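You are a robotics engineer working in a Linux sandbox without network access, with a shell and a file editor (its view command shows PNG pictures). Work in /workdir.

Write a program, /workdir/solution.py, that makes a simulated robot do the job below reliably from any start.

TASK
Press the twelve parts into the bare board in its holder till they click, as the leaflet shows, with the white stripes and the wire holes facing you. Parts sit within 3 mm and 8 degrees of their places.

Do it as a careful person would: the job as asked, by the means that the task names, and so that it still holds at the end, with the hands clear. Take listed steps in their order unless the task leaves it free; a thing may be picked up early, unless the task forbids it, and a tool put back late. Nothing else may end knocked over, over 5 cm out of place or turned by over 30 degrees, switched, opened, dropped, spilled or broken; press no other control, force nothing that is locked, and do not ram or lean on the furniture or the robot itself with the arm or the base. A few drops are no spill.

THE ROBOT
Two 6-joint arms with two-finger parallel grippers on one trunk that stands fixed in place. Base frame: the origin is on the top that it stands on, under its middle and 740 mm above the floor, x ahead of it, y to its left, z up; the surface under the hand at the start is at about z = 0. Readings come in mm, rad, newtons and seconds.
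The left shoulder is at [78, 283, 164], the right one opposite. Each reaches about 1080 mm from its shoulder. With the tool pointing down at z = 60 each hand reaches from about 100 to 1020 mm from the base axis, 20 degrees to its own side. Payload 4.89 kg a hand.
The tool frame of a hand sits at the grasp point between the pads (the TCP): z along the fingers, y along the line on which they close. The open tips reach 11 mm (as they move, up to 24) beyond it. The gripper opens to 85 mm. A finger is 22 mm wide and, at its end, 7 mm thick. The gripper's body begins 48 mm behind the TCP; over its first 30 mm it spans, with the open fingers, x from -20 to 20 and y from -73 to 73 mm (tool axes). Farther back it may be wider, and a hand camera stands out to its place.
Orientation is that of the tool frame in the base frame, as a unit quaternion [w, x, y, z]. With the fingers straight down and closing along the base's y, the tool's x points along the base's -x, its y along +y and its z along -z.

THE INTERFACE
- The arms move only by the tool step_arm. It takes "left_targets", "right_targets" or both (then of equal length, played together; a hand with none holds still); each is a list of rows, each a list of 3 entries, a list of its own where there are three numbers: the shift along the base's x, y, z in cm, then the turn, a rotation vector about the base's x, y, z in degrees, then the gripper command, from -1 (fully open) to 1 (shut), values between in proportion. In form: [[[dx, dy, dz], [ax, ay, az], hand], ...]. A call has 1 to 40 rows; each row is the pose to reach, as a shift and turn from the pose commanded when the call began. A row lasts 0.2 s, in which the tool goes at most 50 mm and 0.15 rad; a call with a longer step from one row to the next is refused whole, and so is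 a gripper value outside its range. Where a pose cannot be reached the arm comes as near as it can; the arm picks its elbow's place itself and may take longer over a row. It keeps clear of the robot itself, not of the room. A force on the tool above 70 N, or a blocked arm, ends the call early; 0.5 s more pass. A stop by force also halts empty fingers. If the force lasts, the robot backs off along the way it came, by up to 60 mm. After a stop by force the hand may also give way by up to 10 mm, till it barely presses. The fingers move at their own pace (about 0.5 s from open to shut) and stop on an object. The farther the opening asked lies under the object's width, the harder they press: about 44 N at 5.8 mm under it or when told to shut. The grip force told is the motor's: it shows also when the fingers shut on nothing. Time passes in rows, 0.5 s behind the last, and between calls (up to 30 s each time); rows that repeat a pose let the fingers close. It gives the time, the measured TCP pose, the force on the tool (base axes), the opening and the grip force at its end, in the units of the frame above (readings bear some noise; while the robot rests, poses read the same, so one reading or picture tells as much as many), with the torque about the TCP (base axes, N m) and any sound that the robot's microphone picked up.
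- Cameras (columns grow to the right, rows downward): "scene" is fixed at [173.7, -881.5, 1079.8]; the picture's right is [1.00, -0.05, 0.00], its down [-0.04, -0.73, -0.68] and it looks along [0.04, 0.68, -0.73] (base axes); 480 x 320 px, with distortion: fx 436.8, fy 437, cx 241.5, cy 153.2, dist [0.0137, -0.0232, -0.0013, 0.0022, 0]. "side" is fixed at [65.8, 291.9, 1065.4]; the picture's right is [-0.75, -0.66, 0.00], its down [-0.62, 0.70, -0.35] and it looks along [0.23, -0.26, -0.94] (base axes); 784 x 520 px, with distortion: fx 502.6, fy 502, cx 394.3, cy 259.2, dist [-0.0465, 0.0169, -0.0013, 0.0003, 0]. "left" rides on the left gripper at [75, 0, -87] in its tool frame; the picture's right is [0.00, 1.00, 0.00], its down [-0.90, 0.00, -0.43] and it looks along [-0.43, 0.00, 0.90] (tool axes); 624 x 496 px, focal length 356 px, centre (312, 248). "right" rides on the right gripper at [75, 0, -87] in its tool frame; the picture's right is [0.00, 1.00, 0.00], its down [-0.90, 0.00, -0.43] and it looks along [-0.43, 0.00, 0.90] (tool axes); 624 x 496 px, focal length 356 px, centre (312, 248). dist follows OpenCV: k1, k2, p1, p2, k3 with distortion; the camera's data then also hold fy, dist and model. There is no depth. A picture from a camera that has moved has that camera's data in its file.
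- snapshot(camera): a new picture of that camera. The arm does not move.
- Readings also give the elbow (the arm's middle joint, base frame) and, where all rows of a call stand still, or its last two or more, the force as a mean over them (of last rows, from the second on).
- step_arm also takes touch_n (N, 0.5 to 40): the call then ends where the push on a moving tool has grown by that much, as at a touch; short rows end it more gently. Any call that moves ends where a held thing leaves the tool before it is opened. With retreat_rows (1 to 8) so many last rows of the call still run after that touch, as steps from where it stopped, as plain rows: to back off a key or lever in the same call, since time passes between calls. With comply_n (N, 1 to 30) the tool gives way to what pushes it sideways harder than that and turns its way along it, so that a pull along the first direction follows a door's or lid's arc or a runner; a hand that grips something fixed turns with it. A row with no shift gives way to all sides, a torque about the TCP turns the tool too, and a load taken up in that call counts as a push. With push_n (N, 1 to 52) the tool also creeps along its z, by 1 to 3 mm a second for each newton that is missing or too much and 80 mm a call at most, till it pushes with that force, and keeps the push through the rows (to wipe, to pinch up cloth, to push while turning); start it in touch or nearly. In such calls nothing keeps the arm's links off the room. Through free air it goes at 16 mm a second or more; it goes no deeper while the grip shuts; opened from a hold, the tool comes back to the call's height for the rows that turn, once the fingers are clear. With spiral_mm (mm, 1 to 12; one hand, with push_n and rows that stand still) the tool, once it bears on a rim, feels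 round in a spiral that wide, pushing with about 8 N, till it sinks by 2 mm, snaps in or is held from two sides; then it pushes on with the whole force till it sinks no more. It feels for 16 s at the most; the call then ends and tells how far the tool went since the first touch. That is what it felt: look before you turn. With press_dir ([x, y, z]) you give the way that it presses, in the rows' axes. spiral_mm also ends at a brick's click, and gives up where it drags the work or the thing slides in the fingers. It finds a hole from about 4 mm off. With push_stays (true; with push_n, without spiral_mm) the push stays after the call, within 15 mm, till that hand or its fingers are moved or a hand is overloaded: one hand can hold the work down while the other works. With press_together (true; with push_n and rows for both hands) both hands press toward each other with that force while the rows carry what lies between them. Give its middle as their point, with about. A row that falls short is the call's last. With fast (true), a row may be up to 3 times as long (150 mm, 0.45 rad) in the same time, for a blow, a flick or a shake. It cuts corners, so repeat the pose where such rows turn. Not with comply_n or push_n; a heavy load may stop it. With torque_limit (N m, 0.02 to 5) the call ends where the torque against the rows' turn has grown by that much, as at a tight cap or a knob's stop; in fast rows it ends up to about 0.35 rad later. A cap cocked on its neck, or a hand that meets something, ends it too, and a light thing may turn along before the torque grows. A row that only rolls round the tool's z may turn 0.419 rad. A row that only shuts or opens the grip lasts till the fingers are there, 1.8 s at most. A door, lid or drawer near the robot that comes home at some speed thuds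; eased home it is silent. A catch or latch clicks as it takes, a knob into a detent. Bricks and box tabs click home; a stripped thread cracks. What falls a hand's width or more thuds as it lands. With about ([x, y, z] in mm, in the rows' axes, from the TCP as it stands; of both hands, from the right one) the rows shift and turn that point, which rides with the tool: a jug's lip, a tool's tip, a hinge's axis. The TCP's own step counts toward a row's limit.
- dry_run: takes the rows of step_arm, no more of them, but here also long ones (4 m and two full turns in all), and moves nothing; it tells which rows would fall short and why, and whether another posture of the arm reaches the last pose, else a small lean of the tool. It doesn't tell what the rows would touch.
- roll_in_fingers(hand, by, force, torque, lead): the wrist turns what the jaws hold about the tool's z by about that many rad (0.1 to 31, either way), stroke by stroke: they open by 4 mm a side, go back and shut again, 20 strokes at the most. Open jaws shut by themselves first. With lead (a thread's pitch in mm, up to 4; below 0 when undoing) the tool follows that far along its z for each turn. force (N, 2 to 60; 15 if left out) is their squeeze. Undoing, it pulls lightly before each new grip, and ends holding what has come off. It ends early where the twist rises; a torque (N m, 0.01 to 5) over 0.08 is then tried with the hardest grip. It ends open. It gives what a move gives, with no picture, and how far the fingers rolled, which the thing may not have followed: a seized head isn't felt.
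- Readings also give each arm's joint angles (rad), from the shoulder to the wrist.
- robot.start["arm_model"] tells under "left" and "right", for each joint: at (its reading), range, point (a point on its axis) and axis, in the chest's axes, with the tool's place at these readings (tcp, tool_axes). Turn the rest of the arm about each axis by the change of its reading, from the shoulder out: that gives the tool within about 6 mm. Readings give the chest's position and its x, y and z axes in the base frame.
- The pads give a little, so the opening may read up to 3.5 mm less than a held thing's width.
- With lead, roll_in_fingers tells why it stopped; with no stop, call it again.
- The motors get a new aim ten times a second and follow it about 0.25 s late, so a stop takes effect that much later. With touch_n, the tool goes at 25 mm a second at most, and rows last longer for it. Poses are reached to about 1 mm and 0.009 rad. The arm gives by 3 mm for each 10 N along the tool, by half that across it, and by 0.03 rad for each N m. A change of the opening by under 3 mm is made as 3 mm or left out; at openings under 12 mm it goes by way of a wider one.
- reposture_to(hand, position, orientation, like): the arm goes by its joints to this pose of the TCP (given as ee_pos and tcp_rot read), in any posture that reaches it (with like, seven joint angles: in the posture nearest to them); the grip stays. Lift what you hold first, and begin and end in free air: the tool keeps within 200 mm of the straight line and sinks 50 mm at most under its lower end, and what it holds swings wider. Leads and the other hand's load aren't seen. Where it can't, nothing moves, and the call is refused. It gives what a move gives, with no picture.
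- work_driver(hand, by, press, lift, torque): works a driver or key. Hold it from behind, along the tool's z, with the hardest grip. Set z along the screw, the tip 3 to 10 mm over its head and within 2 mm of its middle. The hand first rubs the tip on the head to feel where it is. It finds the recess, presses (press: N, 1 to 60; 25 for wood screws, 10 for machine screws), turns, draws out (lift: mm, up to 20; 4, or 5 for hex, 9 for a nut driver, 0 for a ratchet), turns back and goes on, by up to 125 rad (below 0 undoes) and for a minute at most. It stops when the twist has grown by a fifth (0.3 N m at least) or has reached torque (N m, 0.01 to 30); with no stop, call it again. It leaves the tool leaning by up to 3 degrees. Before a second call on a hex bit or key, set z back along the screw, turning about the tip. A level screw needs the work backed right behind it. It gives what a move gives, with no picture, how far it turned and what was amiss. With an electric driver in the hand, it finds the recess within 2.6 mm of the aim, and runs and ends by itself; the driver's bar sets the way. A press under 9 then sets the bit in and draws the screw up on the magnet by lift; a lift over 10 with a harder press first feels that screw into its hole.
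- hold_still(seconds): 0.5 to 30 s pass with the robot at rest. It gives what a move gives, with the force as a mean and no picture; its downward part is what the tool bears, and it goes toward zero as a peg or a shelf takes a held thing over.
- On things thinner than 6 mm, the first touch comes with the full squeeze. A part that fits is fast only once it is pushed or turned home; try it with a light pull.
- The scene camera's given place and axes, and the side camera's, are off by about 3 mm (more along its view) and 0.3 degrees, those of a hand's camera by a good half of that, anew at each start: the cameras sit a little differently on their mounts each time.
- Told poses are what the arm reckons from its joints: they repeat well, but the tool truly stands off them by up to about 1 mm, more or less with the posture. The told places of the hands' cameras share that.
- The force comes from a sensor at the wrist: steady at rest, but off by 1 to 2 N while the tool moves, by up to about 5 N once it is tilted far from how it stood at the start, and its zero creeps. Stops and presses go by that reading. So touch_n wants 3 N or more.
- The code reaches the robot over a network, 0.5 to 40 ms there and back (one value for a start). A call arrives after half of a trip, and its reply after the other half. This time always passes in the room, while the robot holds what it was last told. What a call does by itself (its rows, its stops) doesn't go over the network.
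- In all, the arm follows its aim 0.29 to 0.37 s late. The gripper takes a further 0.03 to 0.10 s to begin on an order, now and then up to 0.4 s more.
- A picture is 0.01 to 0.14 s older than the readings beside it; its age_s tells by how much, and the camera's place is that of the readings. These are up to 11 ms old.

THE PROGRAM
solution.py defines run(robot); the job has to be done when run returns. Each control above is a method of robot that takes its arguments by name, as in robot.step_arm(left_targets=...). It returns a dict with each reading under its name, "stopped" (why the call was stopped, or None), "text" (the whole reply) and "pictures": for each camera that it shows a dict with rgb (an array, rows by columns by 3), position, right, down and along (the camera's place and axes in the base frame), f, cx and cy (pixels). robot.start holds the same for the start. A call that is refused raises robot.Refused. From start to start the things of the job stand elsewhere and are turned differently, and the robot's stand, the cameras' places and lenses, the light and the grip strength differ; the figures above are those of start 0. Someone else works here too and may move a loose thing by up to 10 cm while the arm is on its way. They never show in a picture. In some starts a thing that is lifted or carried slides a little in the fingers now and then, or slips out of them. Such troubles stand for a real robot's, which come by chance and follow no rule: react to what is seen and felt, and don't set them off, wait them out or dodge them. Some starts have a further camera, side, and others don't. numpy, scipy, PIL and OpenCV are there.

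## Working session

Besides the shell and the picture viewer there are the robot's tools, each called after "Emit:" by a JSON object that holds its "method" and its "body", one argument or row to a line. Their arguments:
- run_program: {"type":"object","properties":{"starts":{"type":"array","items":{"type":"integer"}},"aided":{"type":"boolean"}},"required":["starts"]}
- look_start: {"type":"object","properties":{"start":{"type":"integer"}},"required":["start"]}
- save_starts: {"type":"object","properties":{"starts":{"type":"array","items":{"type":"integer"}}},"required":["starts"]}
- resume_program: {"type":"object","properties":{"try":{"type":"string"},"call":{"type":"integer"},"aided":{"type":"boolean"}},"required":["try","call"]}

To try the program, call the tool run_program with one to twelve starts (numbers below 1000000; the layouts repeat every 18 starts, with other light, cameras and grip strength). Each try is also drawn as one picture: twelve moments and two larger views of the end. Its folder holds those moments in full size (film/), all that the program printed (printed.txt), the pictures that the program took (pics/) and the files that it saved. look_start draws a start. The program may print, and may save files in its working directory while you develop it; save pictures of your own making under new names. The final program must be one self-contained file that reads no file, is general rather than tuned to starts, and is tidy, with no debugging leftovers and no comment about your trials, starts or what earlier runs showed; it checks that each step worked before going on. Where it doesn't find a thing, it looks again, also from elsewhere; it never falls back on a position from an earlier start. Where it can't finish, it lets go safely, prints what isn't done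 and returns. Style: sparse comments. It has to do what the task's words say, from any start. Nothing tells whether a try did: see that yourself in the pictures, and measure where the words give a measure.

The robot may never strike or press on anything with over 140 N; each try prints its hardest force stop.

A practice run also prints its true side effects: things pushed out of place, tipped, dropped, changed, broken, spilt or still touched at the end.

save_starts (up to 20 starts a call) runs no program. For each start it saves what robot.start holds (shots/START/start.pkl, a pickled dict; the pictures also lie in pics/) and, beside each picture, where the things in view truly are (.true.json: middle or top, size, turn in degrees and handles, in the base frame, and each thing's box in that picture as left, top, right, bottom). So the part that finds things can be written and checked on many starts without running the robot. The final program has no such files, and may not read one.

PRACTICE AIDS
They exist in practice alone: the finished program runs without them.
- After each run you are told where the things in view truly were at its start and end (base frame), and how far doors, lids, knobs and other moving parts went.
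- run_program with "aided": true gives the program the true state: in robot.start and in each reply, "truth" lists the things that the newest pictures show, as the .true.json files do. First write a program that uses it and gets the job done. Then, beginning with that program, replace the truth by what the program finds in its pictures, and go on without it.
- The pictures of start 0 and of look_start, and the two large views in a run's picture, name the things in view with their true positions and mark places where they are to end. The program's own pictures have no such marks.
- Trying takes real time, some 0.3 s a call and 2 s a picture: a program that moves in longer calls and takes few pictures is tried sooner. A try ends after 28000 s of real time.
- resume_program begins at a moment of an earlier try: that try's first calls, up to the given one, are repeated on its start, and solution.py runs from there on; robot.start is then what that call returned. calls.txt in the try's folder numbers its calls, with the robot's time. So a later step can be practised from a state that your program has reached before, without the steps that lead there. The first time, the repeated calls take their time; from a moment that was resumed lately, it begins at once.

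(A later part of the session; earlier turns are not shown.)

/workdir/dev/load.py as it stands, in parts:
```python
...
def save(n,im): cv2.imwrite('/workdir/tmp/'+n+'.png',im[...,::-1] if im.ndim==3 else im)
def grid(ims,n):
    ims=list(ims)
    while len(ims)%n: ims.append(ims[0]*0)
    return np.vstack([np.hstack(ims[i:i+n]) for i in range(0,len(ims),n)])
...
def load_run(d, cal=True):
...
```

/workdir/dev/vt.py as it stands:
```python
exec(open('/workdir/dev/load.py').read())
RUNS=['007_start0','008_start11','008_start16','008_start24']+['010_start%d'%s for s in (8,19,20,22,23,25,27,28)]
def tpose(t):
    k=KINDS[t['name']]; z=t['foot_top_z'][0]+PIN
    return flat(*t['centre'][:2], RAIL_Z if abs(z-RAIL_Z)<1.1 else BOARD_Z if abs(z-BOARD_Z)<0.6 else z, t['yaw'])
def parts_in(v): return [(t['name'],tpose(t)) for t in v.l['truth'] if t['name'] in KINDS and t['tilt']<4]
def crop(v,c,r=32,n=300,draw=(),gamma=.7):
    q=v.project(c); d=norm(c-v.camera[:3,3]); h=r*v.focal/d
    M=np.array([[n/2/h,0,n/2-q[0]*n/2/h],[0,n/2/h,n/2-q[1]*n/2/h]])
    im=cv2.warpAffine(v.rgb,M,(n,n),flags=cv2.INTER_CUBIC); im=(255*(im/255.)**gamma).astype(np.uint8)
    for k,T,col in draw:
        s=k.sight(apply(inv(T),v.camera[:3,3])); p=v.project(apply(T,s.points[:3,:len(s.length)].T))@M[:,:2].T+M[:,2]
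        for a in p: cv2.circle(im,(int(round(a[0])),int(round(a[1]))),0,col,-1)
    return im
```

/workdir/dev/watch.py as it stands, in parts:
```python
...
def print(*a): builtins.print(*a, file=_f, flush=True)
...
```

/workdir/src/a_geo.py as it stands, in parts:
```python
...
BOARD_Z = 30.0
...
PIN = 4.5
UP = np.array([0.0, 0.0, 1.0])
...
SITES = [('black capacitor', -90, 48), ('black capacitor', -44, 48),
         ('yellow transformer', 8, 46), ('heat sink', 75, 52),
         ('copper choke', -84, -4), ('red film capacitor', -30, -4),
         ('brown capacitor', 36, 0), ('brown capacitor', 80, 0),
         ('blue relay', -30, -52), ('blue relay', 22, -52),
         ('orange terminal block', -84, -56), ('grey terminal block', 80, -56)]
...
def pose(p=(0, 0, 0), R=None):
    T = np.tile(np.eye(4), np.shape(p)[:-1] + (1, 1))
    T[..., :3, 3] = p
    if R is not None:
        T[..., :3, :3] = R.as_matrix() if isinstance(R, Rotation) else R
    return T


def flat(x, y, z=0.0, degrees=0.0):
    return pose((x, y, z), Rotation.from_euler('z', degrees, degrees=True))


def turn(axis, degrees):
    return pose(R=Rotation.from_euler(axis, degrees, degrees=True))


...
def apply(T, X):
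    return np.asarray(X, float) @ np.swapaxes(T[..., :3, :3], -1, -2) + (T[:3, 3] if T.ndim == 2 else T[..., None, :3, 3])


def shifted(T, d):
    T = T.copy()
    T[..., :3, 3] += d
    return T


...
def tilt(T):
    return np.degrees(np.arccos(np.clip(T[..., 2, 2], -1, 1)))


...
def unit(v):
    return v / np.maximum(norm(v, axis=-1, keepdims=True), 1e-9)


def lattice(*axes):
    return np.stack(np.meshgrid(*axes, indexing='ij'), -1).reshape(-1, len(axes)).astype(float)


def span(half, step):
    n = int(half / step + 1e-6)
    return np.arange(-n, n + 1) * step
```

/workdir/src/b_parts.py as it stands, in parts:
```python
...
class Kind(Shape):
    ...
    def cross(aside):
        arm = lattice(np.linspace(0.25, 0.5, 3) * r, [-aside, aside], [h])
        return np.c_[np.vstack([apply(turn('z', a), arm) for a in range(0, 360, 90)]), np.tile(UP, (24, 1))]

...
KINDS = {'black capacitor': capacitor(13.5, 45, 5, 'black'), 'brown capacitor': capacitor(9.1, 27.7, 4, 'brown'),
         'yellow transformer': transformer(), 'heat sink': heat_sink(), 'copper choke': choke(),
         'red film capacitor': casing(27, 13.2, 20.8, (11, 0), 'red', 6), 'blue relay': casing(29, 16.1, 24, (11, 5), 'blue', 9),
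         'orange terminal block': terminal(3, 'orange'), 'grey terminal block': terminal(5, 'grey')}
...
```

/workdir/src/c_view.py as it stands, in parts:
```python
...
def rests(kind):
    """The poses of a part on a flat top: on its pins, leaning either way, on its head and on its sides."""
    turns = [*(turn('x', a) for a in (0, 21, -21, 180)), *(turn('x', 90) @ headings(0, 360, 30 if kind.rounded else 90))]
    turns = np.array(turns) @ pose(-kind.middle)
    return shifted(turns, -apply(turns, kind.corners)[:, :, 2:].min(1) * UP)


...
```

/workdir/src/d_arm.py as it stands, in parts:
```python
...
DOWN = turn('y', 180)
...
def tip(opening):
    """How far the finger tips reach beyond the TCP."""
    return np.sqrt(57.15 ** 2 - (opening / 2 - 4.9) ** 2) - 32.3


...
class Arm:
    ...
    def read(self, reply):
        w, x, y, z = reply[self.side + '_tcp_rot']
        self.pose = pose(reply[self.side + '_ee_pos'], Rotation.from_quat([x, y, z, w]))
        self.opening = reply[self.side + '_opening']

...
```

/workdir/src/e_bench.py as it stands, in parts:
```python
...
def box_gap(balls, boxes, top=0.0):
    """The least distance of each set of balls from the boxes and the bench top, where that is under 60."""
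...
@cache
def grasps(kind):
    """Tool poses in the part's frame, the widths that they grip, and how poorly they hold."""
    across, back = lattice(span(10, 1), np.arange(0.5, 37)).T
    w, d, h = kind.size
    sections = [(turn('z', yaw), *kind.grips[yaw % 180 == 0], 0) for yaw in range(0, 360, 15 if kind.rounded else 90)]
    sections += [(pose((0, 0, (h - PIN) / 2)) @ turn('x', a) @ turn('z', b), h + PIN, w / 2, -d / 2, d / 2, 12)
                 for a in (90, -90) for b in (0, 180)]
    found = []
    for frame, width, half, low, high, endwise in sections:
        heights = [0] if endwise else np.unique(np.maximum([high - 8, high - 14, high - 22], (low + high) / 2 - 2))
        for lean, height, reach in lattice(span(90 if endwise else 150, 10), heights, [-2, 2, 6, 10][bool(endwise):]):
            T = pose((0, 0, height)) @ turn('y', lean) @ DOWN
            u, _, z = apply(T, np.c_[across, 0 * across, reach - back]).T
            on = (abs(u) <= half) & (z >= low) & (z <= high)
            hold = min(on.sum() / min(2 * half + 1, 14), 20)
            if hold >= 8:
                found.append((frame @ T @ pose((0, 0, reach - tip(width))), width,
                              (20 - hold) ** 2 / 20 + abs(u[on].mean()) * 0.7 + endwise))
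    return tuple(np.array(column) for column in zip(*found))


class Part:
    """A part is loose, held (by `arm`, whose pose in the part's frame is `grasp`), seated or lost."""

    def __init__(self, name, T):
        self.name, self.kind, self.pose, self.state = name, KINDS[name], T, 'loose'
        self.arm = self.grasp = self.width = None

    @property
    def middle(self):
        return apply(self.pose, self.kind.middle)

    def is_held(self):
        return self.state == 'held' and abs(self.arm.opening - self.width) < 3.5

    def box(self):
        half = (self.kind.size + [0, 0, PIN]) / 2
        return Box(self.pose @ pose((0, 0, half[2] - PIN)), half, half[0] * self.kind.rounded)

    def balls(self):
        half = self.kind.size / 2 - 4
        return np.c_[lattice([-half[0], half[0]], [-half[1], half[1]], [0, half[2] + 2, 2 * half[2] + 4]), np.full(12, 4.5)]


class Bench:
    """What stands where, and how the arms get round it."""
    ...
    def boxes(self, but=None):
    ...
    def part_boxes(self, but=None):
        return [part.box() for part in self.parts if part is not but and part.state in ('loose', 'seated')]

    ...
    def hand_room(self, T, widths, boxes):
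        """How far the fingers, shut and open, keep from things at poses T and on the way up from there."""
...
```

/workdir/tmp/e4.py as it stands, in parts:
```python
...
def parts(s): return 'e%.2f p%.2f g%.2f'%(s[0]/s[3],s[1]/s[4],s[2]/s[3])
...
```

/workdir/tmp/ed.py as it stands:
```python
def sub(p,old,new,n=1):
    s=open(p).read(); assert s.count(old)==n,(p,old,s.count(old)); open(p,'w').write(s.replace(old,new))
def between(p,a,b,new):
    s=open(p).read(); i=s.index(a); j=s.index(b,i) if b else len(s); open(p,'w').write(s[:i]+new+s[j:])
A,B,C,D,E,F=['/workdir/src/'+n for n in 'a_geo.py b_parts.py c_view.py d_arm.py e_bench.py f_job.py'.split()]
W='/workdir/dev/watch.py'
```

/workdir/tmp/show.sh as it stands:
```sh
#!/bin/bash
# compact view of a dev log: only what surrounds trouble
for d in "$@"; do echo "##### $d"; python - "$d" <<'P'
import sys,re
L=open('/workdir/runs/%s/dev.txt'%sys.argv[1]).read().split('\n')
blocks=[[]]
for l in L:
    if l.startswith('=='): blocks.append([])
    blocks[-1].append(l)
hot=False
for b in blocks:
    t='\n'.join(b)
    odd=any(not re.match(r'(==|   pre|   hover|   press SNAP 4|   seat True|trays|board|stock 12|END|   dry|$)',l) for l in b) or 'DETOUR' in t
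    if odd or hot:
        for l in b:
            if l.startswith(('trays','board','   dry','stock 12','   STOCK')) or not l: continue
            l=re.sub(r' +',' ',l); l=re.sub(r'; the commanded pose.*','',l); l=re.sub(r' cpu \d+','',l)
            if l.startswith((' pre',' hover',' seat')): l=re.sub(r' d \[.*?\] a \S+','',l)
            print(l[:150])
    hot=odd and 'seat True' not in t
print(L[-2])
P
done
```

Emit:
{"method": "run_program", "body": {
  "starts": [30,32,33,42],
  "aided": true
}}

```text
start 30: the program ran to its end; ended at 1313 s after 629 calls; force stops 0; side effects: none; picture: runs/018_start30/film.png
truly, at the start (base frame, mm): black capacitor middle [250.0, 408.0, 31.0], turned -67.0 degrees; black capacitor middle [239.0, -347.0, 31.0], turned 178.0 degrees; yellow transformer middle [303.0, 282.0, 27.0], turned 23.0 degrees; heat sink middle [244.0, -211.0, 28.0], turned -92.0 degrees; copper choke middle [233.0, 253.0, 26.0], turned -67.0 degrees; red film capacitor middle [168.0, -208.0, 19.0], turned -2.0 degrees; brown capacitor middle [206.0, 316.0, 23.0], turned 23.0 degrees; brown capacitor middle [242.0, -279.0, 23.0], turned -92.0 degrees; blue relay middle [277.0, 345.0, 21.0], turned -67.0 degrees; blue relay middle [163.0, -344.0, 21.0], turned -92.0 degrees; orange terminal block middle [180.0, 379.0, 20.0], turned -67.0 degrees; grey terminal block middle [166.0, -276.0, 20.0], turned -92.0 degrees; leaflet middle [571.0, -88.0, 133.0], turned -98.0 degrees; left parts tray middle [241.0, 330.0, 6.0], turned -67.0 degrees
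truly, at the end (base frame, mm): black capacitor middle [358.0, 110.0, 50.0], turned -90.0 degrees; black capacitor middle [358.0, 64.0, 50.0], turned -90.0 degrees; yellow transformer middle [356.0, 12.0, 46.0], turned 90.0 degrees; heat sink middle [362.0, -55.0, 47.0], turned -89.0 degrees; copper choke middle [306.0, 104.0, 45.0], turned -90.0 degrees; red film capacitor middle [306.0, 50.0, 38.0], turned -90.0 degrees; brown capacitor middle [332.0, 71.0, 39.0], turned -46.0 degrees; brown capacitor middle [310.0, -16.0, 42.0], turned -89.0 degrees; blue relay middle [277.0, 345.0, 21.0], turned -67.0 degrees; blue relay middle [163.0, -344.0, 21.0], turned -92.0 degrees; orange terminal block middle [180.0, 378.0, 20.0], turned -67.0 degrees; grey terminal block middle [166.0, -276.0, 20.0], turned -92.0 degrees; left parts tray middle [241.0, 330.0, 6.0], turned -67.0 degrees; right parts tray middle [204.0, -278.0, 6.0], turned -92.0 degrees

start 32: the program ran to its end; ended at 1677 s after 808 calls; force stops 0; side effects: none; picture: runs/018_start32/film.png
truly, at the start (base frame, mm): black capacitor middle [395.0, 529.0, 31.0], turned -89.0 degrees; black capacitor middle [283.0, -263.0, 31.0], turned 157.0 degrees; yellow transformer middle [397.0, 393.0, 27.0], turned 1.0 degrees; heat sink middle [335.0, -137.0, 28.0], turned -113.0 degrees; copper choke middle [321.0, 392.0, 26.0], turned -89.0 degrees; red film capacitor middle [265.0, -108.0, 19.0], turned -23.0 degrees; brown capacitor middle [320.0, 460.0, 23.0], turned 1.0 degrees; brown capacitor middle [309.0, -200.0, 23.0], turned -113.0 degrees; blue relay middle [396.0, 461.0, 21.0], turned -89.0 degrees; blue relay middle [213.0, -233.0, 21.0], turned -113.0 degrees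; orange terminal block middle [319.0, 528.0, 20.0], turned -89.0 degrees; grey terminal block middle [239.0, -171.0, 20.0], turned -113.0 degrees; leaflet middle [582.0, 244.0, 133.0], turned -84.0 degrees
truly, at the end (base frame, mm): black capacitor middle [358.0, 210.0, 50.0], turned -90.0 degrees; black capacitor middle [358.0, 164.0, 50.0], turned -90.0 degrees; yellow transformer middle [356.0, 112.0, 46.0], turned -90.0 degrees; heat sink middle [362.0, 45.0, 47.0], turned -90.0 degrees; copper choke middle [306.0, 204.0, 45.0], turned -90.0 degrees; red film capacitor middle [306.0, 150.0, 38.0], turned -89.0 degrees; brown capacitor middle [310.0, 40.0, 42.0], turned -91.0 degrees; brown capacitor middle [310.0, 84.0, 42.0], turned -90.0 degrees; blue relay middle [258.0, 150.0, 40.0], turned -90.0 degrees; blue relay middle [258.0, 98.0, 40.0], turned -90.0 degrees; orange terminal block middle [254.0, 204.0, 39.0], turned -90.0 degrees; grey terminal block middle [254.0, 40.0, 39.0], turned -91.0 degrees; left parts tray middle [358.0, 460.0, 6.0], turned -89.0 degrees; leaflet middle [582.0, 244.0, 133.0], turned -84.0 degrees; right parts tray middle [274.0, -185.0, 6.0], turned -113.0 degrees

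start 33: the program ran to its end; ended at 1482 s after 739 calls; force stops 0; side effects: none; picture: runs/018_start33/film.png
truly, at the start (base frame, mm): black capacitor middle [305.0, 421.0, 31.0], turned -95.0 degrees; black capacitor middle [360.0, -387.0, 31.0], turned 176.0 degrees; yellow transformer middle [294.0, 286.0, 27.0], turned -5.0 degrees; heat sink middle [370.0, -251.0, 28.0], turned -94.0 degrees; copper choke middle [218.0, 292.0, 26.0], turned -95.0 degrees; red film capacitor middle [294.0, -245.0, 19.0], turned -4.0 degrees; brown capacitor middle [223.0, 360.0, 23.0], turned -5.0 degrees; brown capacitor middle [365.0, -319.0, 23.0], turned -94.0 degrees; blue relay middle [299.0, 354.0, 21.0], turned -95.0 degrees; blue relay middle [284.0, -381.0, 21.0], turned -94.0 degrees; orange terminal block middle [229.0, 428.0, 20.0], turned -95.0 degrees; grey terminal block middle [289.0, -313.0, 20.0], turned -94.0 degrees; leaflet middle [577.0, -57.0, 133.0], turned -81.0 degrees; left parts tray middle [261.0, 357.0, 6.0], turned -95.0 degrees; right parts tray middle [327.0, -316.0, 6.0], turned -94.0 degrees
truly, at the end (base frame, mm): black capacitor middle [358.0, 64.0, 50.0], turned -91.0 degrees; black capacitor middle [358.0, 110.0, 50.0], turned -90.0 degrees; yellow transformer middle [356.0, 12.0, 46.0], turned -90.0 degrees; heat sink middle [362.0, -55.0, 47.0], turned -90.0 degrees; copper choke middle [306.0, 104.0, 45.0], turned -90.0 degrees; red film capacitor middle [306.0, 50.0, 38.0], turned 90.0 degrees; brown capacitor middle [310.0, -60.0, 42.0], turned -89.0 degrees; brown capacitor middle [310.0, -16.0, 42.0], turned -83.0 degrees; blue relay middle [258.0, 50.0, 40.0], turned -90.0 degrees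; blue relay middle [258.0, -2.0, 40.0], turned -90.0 degrees; orange terminal block middle [254.0, 104.0, 39.0], turned -90.0 degrees; grey terminal block middle [254.0, -60.0, 39.0], turned -90.0 degrees; right parts tray middle [327.0, -316.0, 6.0], turned -94.0 degrees; left parts tray middle [261.0, 357.0, 6.0], turned -95.0 degrees

start 42: the program ran to its end; ended at 1862 s after 869 calls; force stops 0; side effects: none; picture: runs/018_start42/film.png
truly, at the start (base frame, mm): black capacitor middle [300.0, 484.0, 31.0], turned -92.0 degrees; black capacitor middle [186.0, -285.0, 31.0], turned 179.0 degrees; yellow transformer middle [296.0, 348.0, 27.0], turned -2.0 degrees; heat sink middle [189.0, -149.0, 28.0], turned -91.0 degrees; copper choke middle [220.0, 350.0, 26.0], turned -92.0 degrees; red film capacitor middle [113.0, -147.0, 19.0], turned -1.0 degrees; brown capacitor middle [222.0, 418.0, 23.0], turned -2.0 degrees; brown capacitor middle [187.0, -217.0, 23.0], turned -91.0 degrees; blue relay middle [298.0, 416.0, 21.0], turned -92.0 degrees; blue relay middle [110.0, -283.0, 21.0], turned -91.0 degrees; orange terminal block middle [224.0, 486.0, 20.0], turned -92.0 degrees; grey terminal block middle [111.0, -215.0, 20.0], turned -91.0 degrees; leaflet middle [501.0, 153.0, 133.0], turned -91.0 degrees; left parts tray middle [260.0, 417.0, 6.0], turned -92.0 degrees
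truly, at the end (base frame, mm): black capacitor middle [308.0, 160.0, 50.0], turned -90.0 degrees; black capacitor middle [308.0, 114.0, 50.0], turned -90.0 degrees; yellow transformer middle [306.0, 62.0, 46.0], turned -90.0 degrees; heat sink middle [312.0, -5.0, 47.0], turned -89.0 degrees; copper choke middle [256.0, 154.0, 45.0], turned 90.0 degrees; red film capacitor middle [256.0, 100.0, 38.0], turned 90.0 degrees; brown capacitor middle [260.0, 34.0, 42.0], turned -89.0 degrees; brown capacitor middle [260.0, -10.0, 42.0], turned -90.0 degrees; blue relay middle [208.0, 100.0, 40.0], turned -89.0 degrees; blue relay middle [208.0, 48.0, 40.0], turned -91.0 degrees; orange terminal block middle [204.0, 154.0, 39.0], turned -90.0 degrees; grey terminal block middle [204.0, -10.0, 39.0], turned -90.0 degrees; left parts tray middle [260.0, 417.0, 6.0], turned -92.0 degrees; leaflet middle [501.0, 153.0, 133.0], turned -91.0 degrees
```

```bash
cd /workdir; tmp/show.sh 018_start30 018_start32 018_start33 018_start42
```

```text
##### 018_start30
== yellow transformer left w 34 lean 0>0 cost 1.3 call 120 t 238
 pre s 0.64 err [-1. -1.1 0.1] yaw 0.3 tilt -0.0 open 33.8
 INJECT drop at [303.5 283.2 135.9]
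 !! 128 251 ['heard: thud']
dropped
 exam True 0.55 v7 [305 283 10] yaw -153 tilt 0 err [-1.6 -1.3 1.1] yaw -0.4 tilt 0.0 call 201
== yellow transformer left w 34 lean 0>0 cost 1.8 call 202 t 387
 pre s 0.61 err [-1.3 -1. 1.1] yaw -0.1 tilt 0.0 open 33.8
 hover s 0.55 err [-1.2 -1. 0.4] yaw 0.2 tilt -0.4
 press SNAP 4 [-0.2 -1.2 -0.3]
 seat True s 0.53 err [-1.6 -0.6 0.1] yaw 0.1 tilt 0.0
== brown capacitor left w 18 lean 20>20 cost 5.9 call 292 t 579
 pre s 0.62 err [-1.6 -0.3 0.3] yaw 0.5 tilt -0.0 open 17.5
 INJECT drop at [329.8 67.9 127. ]
dropped
 hunt brown capacitor [[333.0, 71.0, 108.0]]
 tile 0.64 [334. 72. 38.] 0.61 [335. 71. 42.]
 exam True 0.49 v7 [326 64 39] yaw -46 tilt 89 err [-2.1 -1. -0. ] yaw 0.5 tilt 0.7 call 384
there is no way to take a brown capacitor
 hunt brown capacitor [[334.0, 72.0, 39.0]]
 tile 0.64 [334. 72. 38.] 0.61 [335. 71. 42.]
 exam True 0.50 v7 [326 64 39] yaw -47 tilt 89 err [-2.1 -1. 0.1] yaw 0.6 tilt 0.6 call 465
there is no way to take a brown capacitor
 hunt brown capacitor [[334.0, 72.0, 39.0]]
 tile 0.65 [334. 72. 38.] 0.57 [335. 71. 41.]
 exam True 0.50 v7 [326 64 39] yaw -47 tilt 89 err [-2. -1. 0.2] yaw 0.6 tilt 0.8 call 546
there is no way to take a brown capacitor
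 hunt brown capacitor [[334.0, 72.0, 39.0]]
 tile 0.64 [334. 72. 38.] 0.62 [335. 71. 41.]
 exam True 0.50 v7 [326 64 39] yaw -47 tilt 89 err [-2.1 -0.9 0.1] yaw 0.9 tilt 0.8 call 627
Stopped: the brown capacitor cannot be fitted. Not fitted: brown capacitor, blue relay, blue relay, orange terminal block, grey terminal block
END 1313.0.459612181
END 1313.0 cpu 298.459612181
##### 018_start32
== black capacitor left w 27 lean 0>0 cost 1.9 call 75 t 142
 pre s 0.60 err [ 0.2 0.4 -0.4] yaw 0.2 tilt 0.0 open 26.8
 INJECT drop at [394.6 528.2 113.7]
dropped
 exam True 0.59 v7 [395 528 11] yaw -97 tilt 0 err [-0.5 0.7 -0.4] yaw -0.1 tilt -0.0 call 158
== black capacitor left w 27 lean 0>0 cost 1.9 call 159 t 317
 pre s 0.62 err [-0.5 0.5 -0.4] yaw -1.0 tilt -0.0 open 26.8
 hover s 0.62 err [-0.8 -0.1 -0.7] yaw -0.7 tilt -0.2
 press SNAP 4 [-0.2 0.4 0.5]
 seat True s 0.50 err [-0.9 0.3 -0.4] yaw -0.0 tilt 0.0
== copper choke left w 15 lean 0>0 cost 2.0 call 231 t 483
 pre s 0.56 err [-0.2 1.4 -0. ] yaw 0.0 tilt 0.0 open 16.0
 INJECT drop at [307.2 204.1 112.8]
dropped
 hunt copper choke [[307.0, 204.0, 85.0]]
 tile 0.53 [307. 203. 46.] 0.53 [307. 204. 47.]
 exam True 0.44 v7 [307 203 31] yaw -89 tilt 0 err [-0.5 0.7 0.6] yaw 0.3 tilt 0.0 call 317
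== copper choke left w 15 lean 0>0 cost 0.0 call 318 t 648
 pre s 0.49 err [-1.1 1.3 0.6] yaw 1.3 tilt -0.0 open 16.0
 hover s 0.46 err [-0.4 1.1 -0.9] yaw 0.1 tilt -0.3
 press SNAP 4 [-0.1 -0. 0.4]
 seat True s 0.46 err [-0.9 0.2 -0. ] yaw -0.0 tilt 0.0
== red film capacitor left w 13 lean 0>0 cost 1.5 call 334 t 689
 pre s 0.85 err [-0.7 0.1 -0.2] yaw -0.3 tilt 0.0 open 12.8
 INJECT drop at [202. 83.3 100.7]
dropped
 hunt red film capacitor [[202.0, 83.0, 78.0]]
 tile 0.78 [106. 94. 5.] 0.78 [106. 94. 5.]
 exam False 0.28 v7 [105 86 6] yaw 167 tilt 88 err [-0.6 0.1 1.2] yaw 0.1 tilt 1.9 call 422
 tile 0.81 [ 87. 189. 4.] 0.81 [ 87. 189. 4.]
 exam True 0.67 v7 [85 180 5] yaw 162 tilt 88 err [-0.9 0.7 1.6] yaw 0.2 tilt 1.9 call 459
== red film capacitor left w 27 lean 12>10 cost 34.0 DETOUR [414 -234 7] yaw 45 tilt 90 call 460 t 936
 pre s 0.87 err [-1.1 -0.1 2.4] yaw 0.3 tilt 1.3 open 26.8
 hover s 0.75 err [-1.2 1.3 0.6] yaw 0.4 tilt 1.8
 !! 474 978 ["stopped in row 8 (left hand): the force on the tool changed by as much as was asked
 set_down 6
 exam True 0.62 v7 [413 -233 7] yaw -135 tilt 91 err [-0.9 -1. 0.2] yaw 0.3 tilt -0.9 call 503
== red film capacitor right w 27 lean 41>50 cost 49.6 DETOUR [336 -136 11] yaw -112 tilt 0 call 504 t 1023
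 pre s 0.78 err [ 0.4 -2.8 1. ] yaw 0.4 tilt -1.5 open 26.8
 hover s 0.71 err [-2.2 -0.3 1.9] yaw -0.8 tilt 1.8
 !! 516 1063 ["stopped in row 8 (right hand): the force on the tool changed by as much as was asked
 set_down 6
 exam True 0.74 v7 [335 -135 12] yaw 68 tilt 0 err [-0.8 -1.6 -0.8] yaw -1.3 tilt 0.0 call 545
== red film capacitor left w 13 lean 0>0 cost 1.2 call 548 t 1136
 pre s 0.90 err [-0.8 0.2 -0.8] yaw 0.1 tilt 0.0 open 13.2
 hover s 0.75 err [-0.8 0.3 0.2] yaw -0.2 tilt 0.8
 press SNAP 4 [ 0.3 0.4 -0.4]
 seat True s 0.75 err [-0.9 0.2 -0.2] yaw 1.0 tilt 0.0
== brown capacitor left w 18 lean 10>10 cost 3.8 call 586 t 1214
 pre s 0.64 err [-0.6 0.7 0.3] yaw 0.0 tilt -0.0 open 18.0
 INJECT drop at [309.1 37.4 89.2]
dropped
 hunt brown capacitor [[311.0, 40.0, 70.0]]
 tile 0.63 [296. 26. 36.] 0.59 [296. 27. 37.]
 exam True 0.50 v7 [307 32 40] yaw -63 tilt 92 err [-0.7 0.1 0. ] yaw -1.2 tilt -2.5 call 672
== brown capacitor right w 18 lean 43>50 cost 42.5 DETOUR [336 -136 11] yaw -112 tilt 0 call 675 t 1419
 pre s 0.40 err [-1.5 -1.4 -1. ] yaw 0.6 tilt -0.6 open 17.5
 hover s 0.58 err [-0.3 -0.2 -1.1] yaw -0.3 tilt 0.9
 !! 687 1441 ["stopped in row 6 (right hand): the force on the tool changed by as much as was asked
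 set_down 6
 exam True 0.51 v7 [336 -135 12] yaw -112 tilt 0 err [-0.3 -0.7 -0.9] yaw 0.5 tilt -0.0 call 716
== brown capacitor right w 18 lean 0>0 cost 1.1 call 717 t 1491
 pre s 0.60 err [-0.5 -0.7 -0.9] yaw -0.1 tilt -0.0 open 17.5
 hover s 0.41 err [-0.2 -1.4 -0.7] yaw -0.3 tilt 0.9
 press SNAP 4 [-0.8 -0.2 0.8]
 seat True s 0.45 err [-0.6 -1.1 0.3] yaw -1.1 tilt 0.0
END 1677.0 cpu 307.344584086
##### 018_start33
== black capacitor left w 27 lean 10>10 cost 2.6 call 79 t 141
 pre s 0.65 err [ 1.1 -0.6 -0.4] yaw -0.7 tilt -0.0 open 26.9
 INJECT drop at [359.8 108.3 98.5]
dropped
 !! 91 172 ['stopped in row 5 (left hand): the held thing left the tool
 hunt black capacitor [[373.0, 176.0, 85.0]]
 tile 0.69 [416. 226. 13.] 0.46 [318. 270. 16.]
 exam True 0.65 v7 [408 206 13] yaw -22 tilt 90 err [ 0.5 -0.2 0.4] yaw -0.1 tilt 0.1 call 172
== black capacitor right w 27 lean 0>0 cost 2.7 call 175 t 348
 pre s 0.64 err [ 0.3 -0.5 -0.4] yaw 0.7 tilt -0.0 open 26.9
 hover s 0.60 err [ 1. -0.7 -0.2] yaw 0.2 tilt -0.3
 press SNAP 4 [ 0.5 0. -0.3]
 seat True s 0.51 err [ 0.3 0.2 -0.4] yaw 0.0 tilt 0.0
== black capacitor left w 27 lean 50>40 cost 20.5 DETOUR [304 422 11] yaw 86 tilt 0 call 193 t 405
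 pre s 0.69 err [0.2 0.3 0.1] yaw -0.1 tilt -0.5 open 26.4
 hover s 0.64 err [ 0. -0.5 -1.4] yaw -0.6 tilt 0.6
 !! 205 428 ["stopped in row 5 (left hand): the force on the tool changed by as much as was asked
 set_down 6
 exam True 0.59 v7 [304 421 11] yaw 85 tilt 0 err [ 0.4 0.3 -0.4] yaw -0.3 tilt -0.0 call 235
== black capacitor left w 27 lean 10>10 cost 2.9 call 236 t 479
 pre s 0.66 err [ 0.8 0.3 -0.4] yaw -0.9 tilt 0.0 open 26.9
 hover s 0.61 err [-0.8 1.2 0.9] yaw -0.2 tilt -0.1
 press SNAP 4 [ 1.5 -0.9 -1. ]
 seat True s 0.52 err [ 0.7 -0.1 -0.4] yaw -1.1 tilt 0.0
== red film capacitor right w 13 lean 0>0 cost 1.3 call 308 t 624
 pre s 0.84 err [-0.1 0.5 -0.2] yaw 1.4 tilt 0.0 open 13.3
 INJECT drop at [305.5 50.8 101.1]
dropped
 hunt red film capacitor [[306.0, 50.0, 78.0]]
 tile 0.70 [305. 51. 41.] 0.66 [305. 51. 41.]
 exam True 0.58 v7 [305 51 31] yaw -91 tilt 0 err [ 0.6 -0.7 0.8] yaw -0.4 tilt 0.0 call 396
== red film capacitor right w 13 lean 0>0 cost 0.0 call 399 t 807
 pre s 0.69 err [ 0.8 -0.2 0.8] yaw -1.1 tilt 0.0 open 12.8
 hover s 0.62 err [0.6 1.2 2.3] yaw -0.1 tilt 0.0
 press SNAP 4 [-0.1 -1.1 -1.9]
 seat True s 0.70 err [ 0.2 0.1 -0.2] yaw 0.0 tilt 0.0
== brown capacitor right w 18 lean 0>0 cost 2.1 call 415 t 831
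 pre s 0.54 err [0.8 0.1 0.3] yaw 0.6 tilt -0.0 open 17.7
 !! 423 852 ['stopped in row 23 (right hand): the held thing left the tool
the right hand stopped in row 23 (right hand): the held thing left the tool
 hunt brown capacitor [[311.0, -15.0, 68.0]]
 tile 0.64 [307. -32. 35.] 0.61 [307. -32. 37.]
 exam True 0.53 v7 [308 -20 38] yaw -0 tilt 90 err [ 0.7 -0.3 0.7] yaw -4.8 tilt -0.3 call 502
== brown capacitor right w 18 lean 41>50 cost 36.4 DETOUR [364 -319 11] yaw -95 tilt 0 call 505 t 1034
 pre s 0.41 err [ 0.1 -1. 0.2] yaw 4.0 tilt 1.2 open 18.0
 hover s 0.55 err [ 0.1 1. -1. ] yaw 0.6 tilt 0.7
 !! 517 1055 ["stopped in row 6 (right hand): the force on the tool changed by as much as was asked
 set_down 6
 exam True 0.57 v7 [364 -318 12] yaw -95 tilt 0 err [-0.3 0.4 -0.7] yaw -0.0 tilt -0.0 call 542
== brown capacitor right w 18 lean 0>0 cost 2.1 call 543 t 1094
 pre s 0.58 err [-0.4 0.3 -0.7] yaw -0.2 tilt -0.0 open 18.0
 hover s 0.44 err [ 0.7 0.2 -0.8] yaw -1.1 tilt -0.2
 press SNAP 4 [-0.1 -0.4 5.2]
 seat True s 0.48 err [0.3 0.2 0.3] yaw 7.0 tilt 0.0
== blue relay left w 29 lean 10>10 cost 2.7 call 577 t 1183
 pre s 0.92 err [0.7 0.3 0.2] yaw -0.7 tilt -0.0 open 28.7
 INJECT drop at [259.3 49.6 79.6]
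dropped
 hunt blue relay [[259.0, 51.0, 66.0]]
 tile 0.77 [256. 51. 40.] 0.77 [256. 50. 40.]
 exam True 0.67 v7 [258 50 31] yaw -89 tilt 0 err [ 0.4 -0.1 0.5] yaw -0.6 tilt 0.0 call 667
== blue relay left w 16 lean 0>0 cost 0.0 call 668 t 1348
 pre s 0.85 err [0.8 0.3 0.5] yaw -0.7 tilt -0.0 open 16.0
 hover s 0.74 err [0.9 0.2 0.4] yaw -0.2 tilt -0.2
 press SNAP 4 [-0.7 0.2 0. ]
 seat True s 0.83 err [ 0.6 -0. 0.2] yaw -0.1 tilt 0.0
END 1482.1 cpu 288.026452412
##### 018_start42
== black capacitor right w 27 lean 20>20 cost 5.4 call 97 t 188
 pre s 0.55 err [ 0.7 -0.3 -0.4] yaw 0.3 tilt -0.0 open 26.6
 INJECT drop at [ 212.6 -265.6 112.8]
dropped
 hunt black capacitor [[210.0, -269.0, 90.0]]
 tile 0.42 [ 272. -231. 23.] 0.40 [ 272. -232. 23.]
 exam True 0.54 v7 [272 -232 45] yaw 53 tilt 180 err [ 0.4 -0.1 0.7] yaw -0.2 tilt 0.4 call 183
== black capacitor right w 27 lean 40>50 cost 18.9 DETOUR [380 -191 13] yaw -135 tilt 90 call 184 t 356
 pre s 0.05 err [12.4 19.9 2.7] yaw -18.2 tilt -46.6 open 40.3
the black capacitor is not where it was
 hunt black capacitor [[272.0, -232.0, 24.0]]
 tile 0.54 [ 298. -207. 12.] 0.52 [ 300. -206. 12.]
 exam True 0.54 v7 [315 -193 13] yaw 130 tilt 90 err [ 1.2 -0.1 0.7] yaw 0.7 tilt -0.0 call 264
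== black capacitor right w 27 lean 11>0 cost 6.8 DETOUR [394 -156 14] yaw 180 tilt 90 call 269 t 574
 pre s 0.75 err [ 1.6 -0.5 1. ] yaw 3.8 tilt -1.0 open 26.3
 hover s 0.65 err [ 1.1 0.3 -0.3] yaw -4.8 tilt -1.3
 !! 281 601 ["stopped in row 6 (right hand): the force on the tool changed by as much as was asked
 set_down 6
 exam True 0.54 v7 [394 -157 13] yaw 136 tilt 90 err [1. 0.3 1. ] yaw 0.0 tilt 0.1 call 310
== black capacitor left w 27 lean 31>60 cost 30.9 DETOUR [300 484 11] yaw -92 tilt 0 call 313 t 688
 pre s 0.52 err [0.4 0.5 0.6] yaw -7.4 tilt 0.8 open 26.3
 hover s 0.57 err [ 0.8 -0. -0.9] yaw 0.6 tilt 0.9
 !! 329 718 ["stopped in row 7 (left hand): the force on the tool changed by as much as was asked
 set_down 6
 exam True 0.55 v7 [301 484 11] yaw -92 tilt 0 err [ 0.4 -0.1 -0.1] yaw 0.1 tilt -0.0 call 358
== black capacitor left w 27 lean 10>10 cost 3.1 call 359 t 770
 pre s 0.61 err [ 0.1 -0.1 -0.1] yaw -0.1 tilt -0.0 open 26.6
 hover s 0.56 err [ 0.2 -0.5 -0.4] yaw 0.4 tilt -0.3
 press SNAP 4 [0.3 0.9 0.1]
 seat True s 0.56 err [-0. 0.5 -0.4] yaw 0.1 tilt 0.0
== brown capacitor right w 18 lean 10>10 cost 1.9 call 447 t 956
 pre s 0.62 err [-0. -0.2 0.3] yaw 0.1 tilt -0.0 open 17.6
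 INJECT drop at [246.6 -94.8 100.7]
dropped
 hunt brown capacitor [[246.0, -98.0, 81.0]]
 tile 0.57 [266. -94. 8.] 0.53 [314. -8. 78.]
 exam True 0.56 v7 [254 -96 9] yaw -81 tilt 90 err [ 0.3 0.1 -0.5] yaw 0.3 tilt 0.1 call 537
== brown capacitor left w 18 lean 20>20 cost 9.1 call 540 t 1158
 pre s 0.66 err [0.4 0.2 0.3] yaw 0.1 tilt -0.0 open 17.6
 hover s 0.47 err [-0.1 -0.2 -0.1] yaw -0.1 tilt -0.2
 press SNAP 4 [0.1 1.1 0.5]
 seat True s 0.55 err [0. 0.4 0.3] yaw 1.1 tilt 0.0
== brown capacitor right w 32 lean 22>10 cost 17.1 DETOUR [368 -170 9] yaw -90 tilt 90 call 558 t 1224
 pre s 0.72 err [ 0.4 -1. 0. ] yaw 0.7 tilt 0.3 open 32.4
the brown capacitor has slipped out
 hunt brown capacitor [[380.0, -171.0, 26.0]]
 tile 0.55 [ 379. -177. 9.] 0.42 [ 379. -173. 14.]
 exam True 0.62 v7 [367 -176 9] yaw -89 tilt 90 err [ 0.1 0.3 -0.2] yaw 0.1 tilt -0.3 call 647
== brown capacitor right w 18 lean 41>50 cost 34.9 DETOUR [188 -149 11] yaw 89 tilt 0 call 648 t 1396
 pre s 0.53 err [-0.1 -0. -0.8] yaw -0.2 tilt 0.7 open 17.6
 hover s 0.43 err [ 0.3 0.2 -0.3] yaw -0.8 tilt 0.8
 !! 662 1450 ["stopped in row 6 (right hand): the force on the tool changed by as much as was asked
 set_down 6
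 exam True 0.57 v7 [189 -149 12] yaw 88 tilt 0 err [-0. 0.1 -0.2] yaw -1.1 tilt 0.0 call 691
== brown capacitor right w 18 lean 0>0 cost 3.5 call 692 t 1504
 pre s 0.65 err [-0.2 0.2 -0.2] yaw -0.6 tilt 0.0 open 17.6
 hover s 0.47 err [0. 0.1 0. ] yaw -0.1 tilt -0.2
 press SNAP 4 [0.1 0.2 0.5]
 seat True s 0.47 err [-0. 0.3 0.3] yaw -0.1 tilt 0.0
== blue relay left w 29 lean 10>10 cost 3.2 call 714 t 1563
 pre s 0.88 err [0.1 0.2 0.2] yaw -0.5 tilt -0.0 open 29.2
 INJECT drop at [319.9 379.3 99.4]
dropped
 exam True 0.78 v7 [317 378 8] yaw 93 tilt 0 err [-0.1 -0.1 0.6] yaw -0.1 tilt 0.0 call 797
== blue relay left w 29 lean 10>10 cost 3.6 call 798 t 1716
 pre s 0.89 err [0.1 0.3 0.6] yaw 0.1 tilt 0.0 open 29.2
 hover s 0.80 err [-0. -0. 1.6] yaw -0.0 tilt 0.9
 press SNAP 4 [ 0.2 0.3 -1.6]
 seat True s 0.85 err [-0.1 0.3 0.2] yaw 1.1 tilt 0.0
END 1861.6 cpu 415.904202822
```

```bash
cd /workdir; export OMP_NUM_THREADS=1; sed -n '184,192p;563,574p' runs/018_start42/calls.txt | cut -c1-200; cat > tmp/v2.py <<'E'
exec(open('/workdir/dev/vt.py').read())
V=load_run('018_start42'); ims=[]
for v in V:
    if 180<=v.l['n']<=195 and v.tag in('pre','exam') or 560<v.l['n']<572 and v.tag in ('pre','hover'):
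        print(v.l['n'],v.tag,v.opening,[(t['centre'],t['tilt']) for t in v.l['truth'] if t['name']==v.l['name']]); ims.append(cv2.resize((255*(v.rgb/255.)**.6).astype(np.uint8),None,fx=.7,fy=.7))
V=load_run('018_start30'); v=[v for v in V if v.tag=='exam' and v.l['name'][0:2]=='br']; ims+=[cv2.resize(crop(w,np.array([332,71,39.]),55,437),None,fx=1,fy=1)[45:392] for w in v[:2]]
print([i.shape for i in ims]); save('a',grid(ims,3))
E
python tmp/v2.py
```

```text
184 385.9 s dry_run
185 386.0 s dry_run
186 391.1 s step_arm
187 391.1 s snapshot
188 392.6 s step_arm
189 395.9 s step_arm
190 395.9 s dry_run
191 399.8 s step_arm
192 399.8 s snapshot
563 1233.7 s step_arm
564 1235.2 s step_arm
565 1235.2 s dry_run
566 1238.5 s step_arm
567 1240.0 s step_arm
568 1243.1 s step_arm
569 1243.1 s dry_run
570 1247.8 s step_arm
571 1247.8 s snapshot
572 1247.9 s dry_run
573 1252.2 s step_arm
574 1252.2 s snapshot
180 exam 85.3 [([308.0, 160.0, 50.0], 0), ([272.0, -232.0, 25.0], 180)]
183 exam 85.3 [([308.0, 160.0, 50.0], 0), ([272.0, -232.0, 25.0], 180)]
187 pre 40.3 [([308.0, 160.0, 50.0], 0), ([284.0, -212.0, 27.0], 133)]
561 pre 42.8 [([260.0, 34.0, 42.0], 0), ([266.0, -94.0, 9.0], 90)]
[(347, 437, 3), (347, 437, 3), (347, 437, 3), (347, 437, 3), (347, 437, 3), (347, 437, 3)]
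```

View /workdir/tmp/a.png

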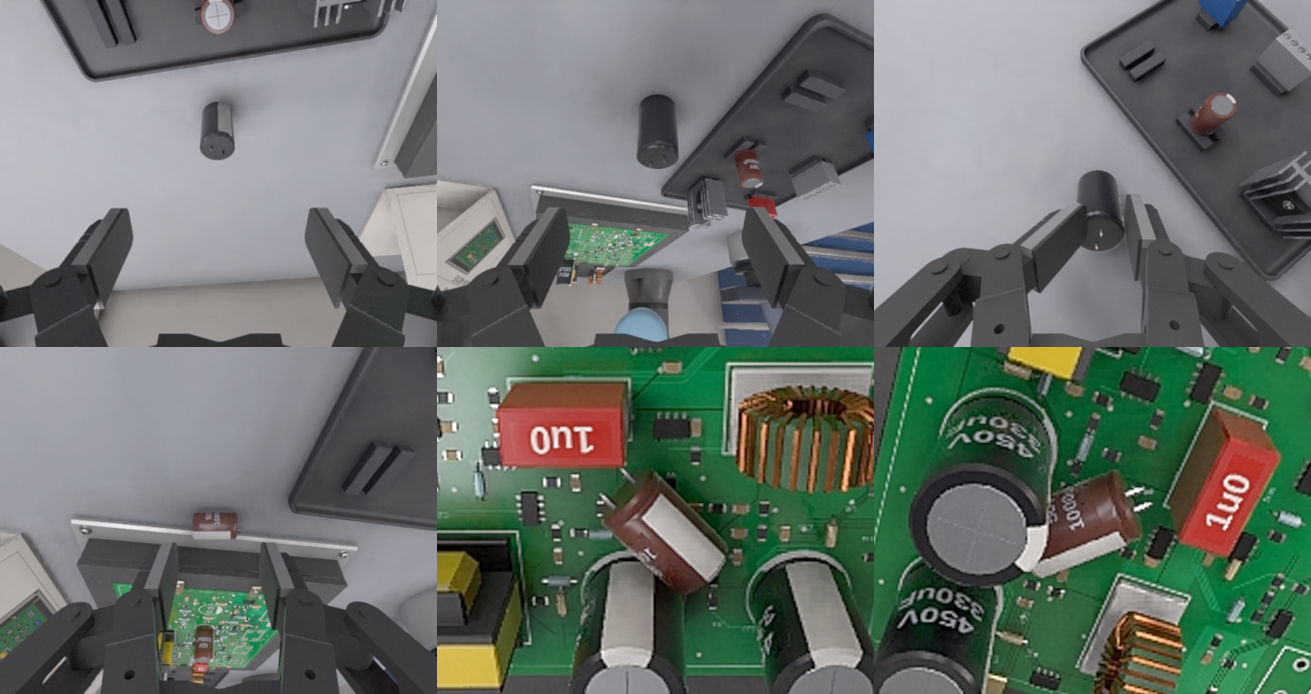

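```bash
cd /workdir; export OMP_NUM_THREADS=1; python - <<'X'
exec(open('tmp/ed.py').read())
between(E,"@cache\ndef grasps","class Part:",'''@cache
def grasps(kind, cramped):
    """Tool poses in the part's frame, the widths that they grip, and how poorly they hold.

    Where room is scarce, grips off the middle and from end to end are added.
    """
    across, back = lattice(span(10, 1), np.arange(0.5, 37)).T
    w, d, h = kind.size
    sections = [(turn('z', yaw), *kind.grips[yaw % 180 == 0], 0) for yaw in range(0, 360, 15 if kind.rounded else 90)]
    sections += [(pose((0, 0, (h - PIN) / 2)) @ turn('x', a) @ turn('z', b), h + PIN, w / 2, -d / 2, d / 2, 12)
                 for a in (90, -90) for b in (0, 180) if cramped]
    found = []
    for frame, width, half, low, high, endwise in sections:
        heights = np.unique(np.maximum([high - 8, high - 14, high - 22], (low + high) / 2 - 2))
        heights = [0] if endwise else np.linspace(low - 1, high + 1, 7) if cramped else heights
        sides = span(half + 2, 5) if cramped and not endwise else [0]
        lean, side, height, reach = lattice(span(90 if endwise else 150, 10), sides, heights, [-2, 2, 6, 10][bool(endwise):]).T
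        T = pose(np.c_[side, 0 * side, height], Rotation.from_euler('y', lean[:, None], degrees=True)) @ DOWN @ pose(np.outer(reach, UP))
        u, _, z = apply(T, np.c_[across, 0 * across, -back]).transpose(2, 0, 1)
        on = (abs(u) <= half) & (z >= low) & (z <= high)
        hold = np.minimum(on.sum(1) / min(2 * half + 1, 14), 20)
        weak = (20 - hold) ** 2 / 20 + 0.7 * abs((u * on).sum(1)) / np.maximum(on.sum(1), 1) + endwise
        found.append((frame @ T[hold >= 8] @ pose((0, 0, -tip(width))), np.full((hold >= 8).sum(), width), weak[hold >= 8]))
    return tuple(np.concatenate(column) for column in zip(*found))


''')
X
cat > tmp/g1.py <<'E'
exec(open('/workdir/dev/load.py').read())
import sys
rng=np.random.default_rng(0); ims=[]
def gap(b,k,T):
    X=apply(T,np.vstack([k.corners,k.faces[0][::5]])); return box_gap(np.c_[X,0*X[:,0]][None],b.part_boxes(),-100)[0]
def test(b,k,T):
    r=[]
    global SLACK
    for cr,SLACK,need in ((False,11,.8),(True,11,.8),(True,5,.3)):
        if r and r[-1]: r.append(True); continue
        G,W,weak=grasps(k,cr); A=T@G; ok=(180-tilt(A)<63)&(abs(A[:,2,1])<.45)
        r.append((b.hand_room(A[ok],W[ok],b.boxes())>need).any())
    return r
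bad=[]
for n,(name,x,y) in list(enumerate(SITES))[2+int(sys.argv[1])::2]:
    b=Bench([]); b.board=flat(310,20,BOARD_Z,-90); b.leaflet=flat(600,0,0,-90)
    for m,u,v in SITES[:n]:
        p=Part(m,b.board@pose((u,v,0))); p.state='seated'; b.parts.append(p)
    k=KINDS[name]; res=[]
    if n==7: print('case',test(b,k,GT30:=pose((324,63,39))@turn('z',-46)@turn('x',90)@turn('z',0)),apply(GT30,k.middle))
    while len(res)<60:
        R=rests(k)[rng.integers(4,len(rests(k)))]
        T=b.board@flat(x+rng.normal()*45,y+rng.normal()*45,0,rng.uniform(0,360))@R; p=Part(name,T)
        if (abs(apply(inv(b.board),p.middle)[:2])>(108,75)).any() or gap(b,k,T)<0: continue
        d=unit(np.cross(T[:3,2],UP))*rng.choice([-1,1]) if k.rounded else unit(np.r_[rng.normal(size=2),0])
        for _ in range(60 if k.rounded else 10):
            if gap(b,k,shifted(T,d))<0 or (abs(apply(inv(b.board),apply(T,k.middle))[:2])>(108,75)).any(): break
            T=shifted(T,d)
        res.append(test(b,k,T))
        if not res[-1][-1]: bad.append((n,T))
    print(name,np.mean(res,0).round(2),len(grasps(k,False)[0]),len(grasps(k,True)[0]))
pickle.dump(bad,open('tmp/bad%s.pkl'%sys.argv[1],'wb'))
E
time (python tmp/g1.py 0 > tmp/o0 & python tmp/g1.py 1 > tmp/o1; wait); cat tmp/o0 tmp/o1
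```

```text
yellow transformer [0.93 1.   1.  ] 1206 12838
copper choke [0.83 0.93 0.98] 638 9444
brown capacitor [0.65 0.83 0.93] 7368 14940
blue relay [0.82 0.95 0.95] 958 15170
orange terminal block [0.73 0.82 0.88] 918 9964
heat sink [0.98 1.   1.  ] 1488 19904
red film capacitor [0.73 0.87 0.92] 902 12460
case [np.False_, np.False_, np.False_] [315.62  54.8   38.95]
brown capacitor [0.77 0.88 0.92] 7368 14940
blue relay [0.9  0.97 0.98] 958 15170
grey terminal block [0.87 0.93 0.95] 918 13552
real	0m35.312s
user	1m5.933s
sys	0m2.303s
```

```bash
cd /workdir; export OMP_NUM_THREADS=1; cat > tmp/g2.py <<'E'
exec(open('/workdir/dev/load.py').read())
b=Bench([]); b.board=flat(310,20,BOARD_Z,-90); b.leaflet=flat(600,0,0,-90)
for m,u,v in SITES[:7]:
    p=Part(m,b.board@pose((u,v,0))); p.state='seated'; b.parts.append(p)
k=KINDS['brown capacitor']
for T in (pose((324,63,39))@turn('z',-46)@turn('x',-90),pose((325,78,39))@turn('z',172)@turn('x',-90)):
  print(apply(T,k.middle))
  for SLACK in (11,7,5):
    G,W,weak=grasps(k,True); A=T@G; ok=(180-tilt(A)<63)&(abs(A[:,2,1])<.45)
    r=b.hand_room(A[ok],W[ok],b.boxes()); i=r.argmax(); print(SLACK,(r>.3).sum(),r.max(),'lean',180-tilt(A[ok][i]),W[ok][i],weak[ok][i],G[ok][i][:3,3])
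E
python tmp/g2.py
```

```text
[332.49  71.09  39.05]
11 0 -2.8818465052930575 lean 9.999999999999972 18.2 5.59529013962249 [ -0.   -22.35   0.68]
7 0 -2.1669195047289707 lean 9.999999999999972 18.2 5.59529013962249 [ -0.   -22.35   0.68]
5 0 -1.7231678326541102 lean 9.999999999999972 18.2 5.59529013962249 [ -0.   -22.35   0.68]
[323.29  66.4   39.05]
11 0 -2.6761053806318333 lean 20.00000000000003 32.2 14.205206818375952 [ -7.44 -20.43  11.6 ]
7 0 -2.359172604333641 lean 20.00000000000003 32.2 14.205206818375952 [ -7.44 -20.43  11.6 ]
5 0 -1.6788369255495548 lean 15.0 18.2 3.872000000000001 [  5.87 -21.92   4.62]
```

```bash
cd /workdir; export OMP_NUM_THREADS=1; python - <<'X'
exec(open('tmp/ed.py').read())
sub(E,'''        lean, side, height, reach = lattice(span(90 if endwise else 150, 10), sides, heights, [-2, 2, 6, 10][bool(endwise):]).T
        T = pose(np.c_[side, 0 * side, height], Rotation.from_euler('y', lean[:, None], degrees=True)) @ DOWN @ pose(np.outer(reach, UP))
''','''        ways = lattice(sides, span(3 * cramped, 3), heights, span(90 if endwise else 150, 10), [-2, 2, 6, 10][bool(endwise):])
        T = pose(ways[:, :3], Rotation.from_euler('y', ways[:, 3:4], degrees=True)) @ DOWN @ pose(ways[:, 4:] * UP)
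''')
sub(E,"np.maximum(on.sum(1), 1) + endwise","np.maximum(on.sum(1), 1) + abs(ways[:, 1]) + endwise")
sub('tmp/g1.py',"(True,5,.3)","(True,7,.3)")
X
python tmp/g2.py; time (python tmp/g1.py 0 > tmp/o0 & python tmp/g1.py 1 > tmp/o1; wait); cat tmp/o0 tmp/o1
```

```text
[332.49  71.09  39.05]
11 0 -1.7031734582361793 lean 19.99999999999997 18.2 10.243591669905175 [ -3.   -17.57  -6.39]
7 0 -0.9152273427065492 lean 17.963860129831318 18.2 8.59529013962249 [  2.89 -22.37   0.68]
5 0 -0.3262786279897476 lean 17.963860129831318 18.2 8.59529013962249 [  2.89 -22.37   0.68]
[323.29  66.4   39.05]
11 0 -1.56631178217176 lean 15.0 18.2 6.872000000000002 [  8.77 -21.15   4.62]
7 0 -0.1495508021729508 lean 15.0 18.2 6.872000000000002 [  8.77 -21.15   4.62]
5 0 -0.010545245947622739 lean 15.0 18.2 6.872000000000002 [  8.77 -21.15   4.62]
yellow transformer [0.93 1.   1.  ] 1206 38514
copper choke [0.83 0.97 0.98] 638 28332
brown capacitor [0.65 0.83 0.93] 7368 44820
blue relay [0.82 0.97 0.98] 958 45510
orange terminal block [0.73 0.88 0.88] 918 29892
heat sink [0.98 1.   1.  ] 1488 59712
red film capacitor [0.73 0.93 0.97] 902 37380
case [np.False_, np.False_, np.False_] [315.62  54.8   38.95]
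brown capacitor [0.77 0.92 0.97] 7368 44820
blue relay [0.9  0.98 1.  ] 958 45510
grey terminal block [0.87 0.93 0.95] 918 40656
real	1m25.828s
user	2m25.363s
sys	0m14.110s
```

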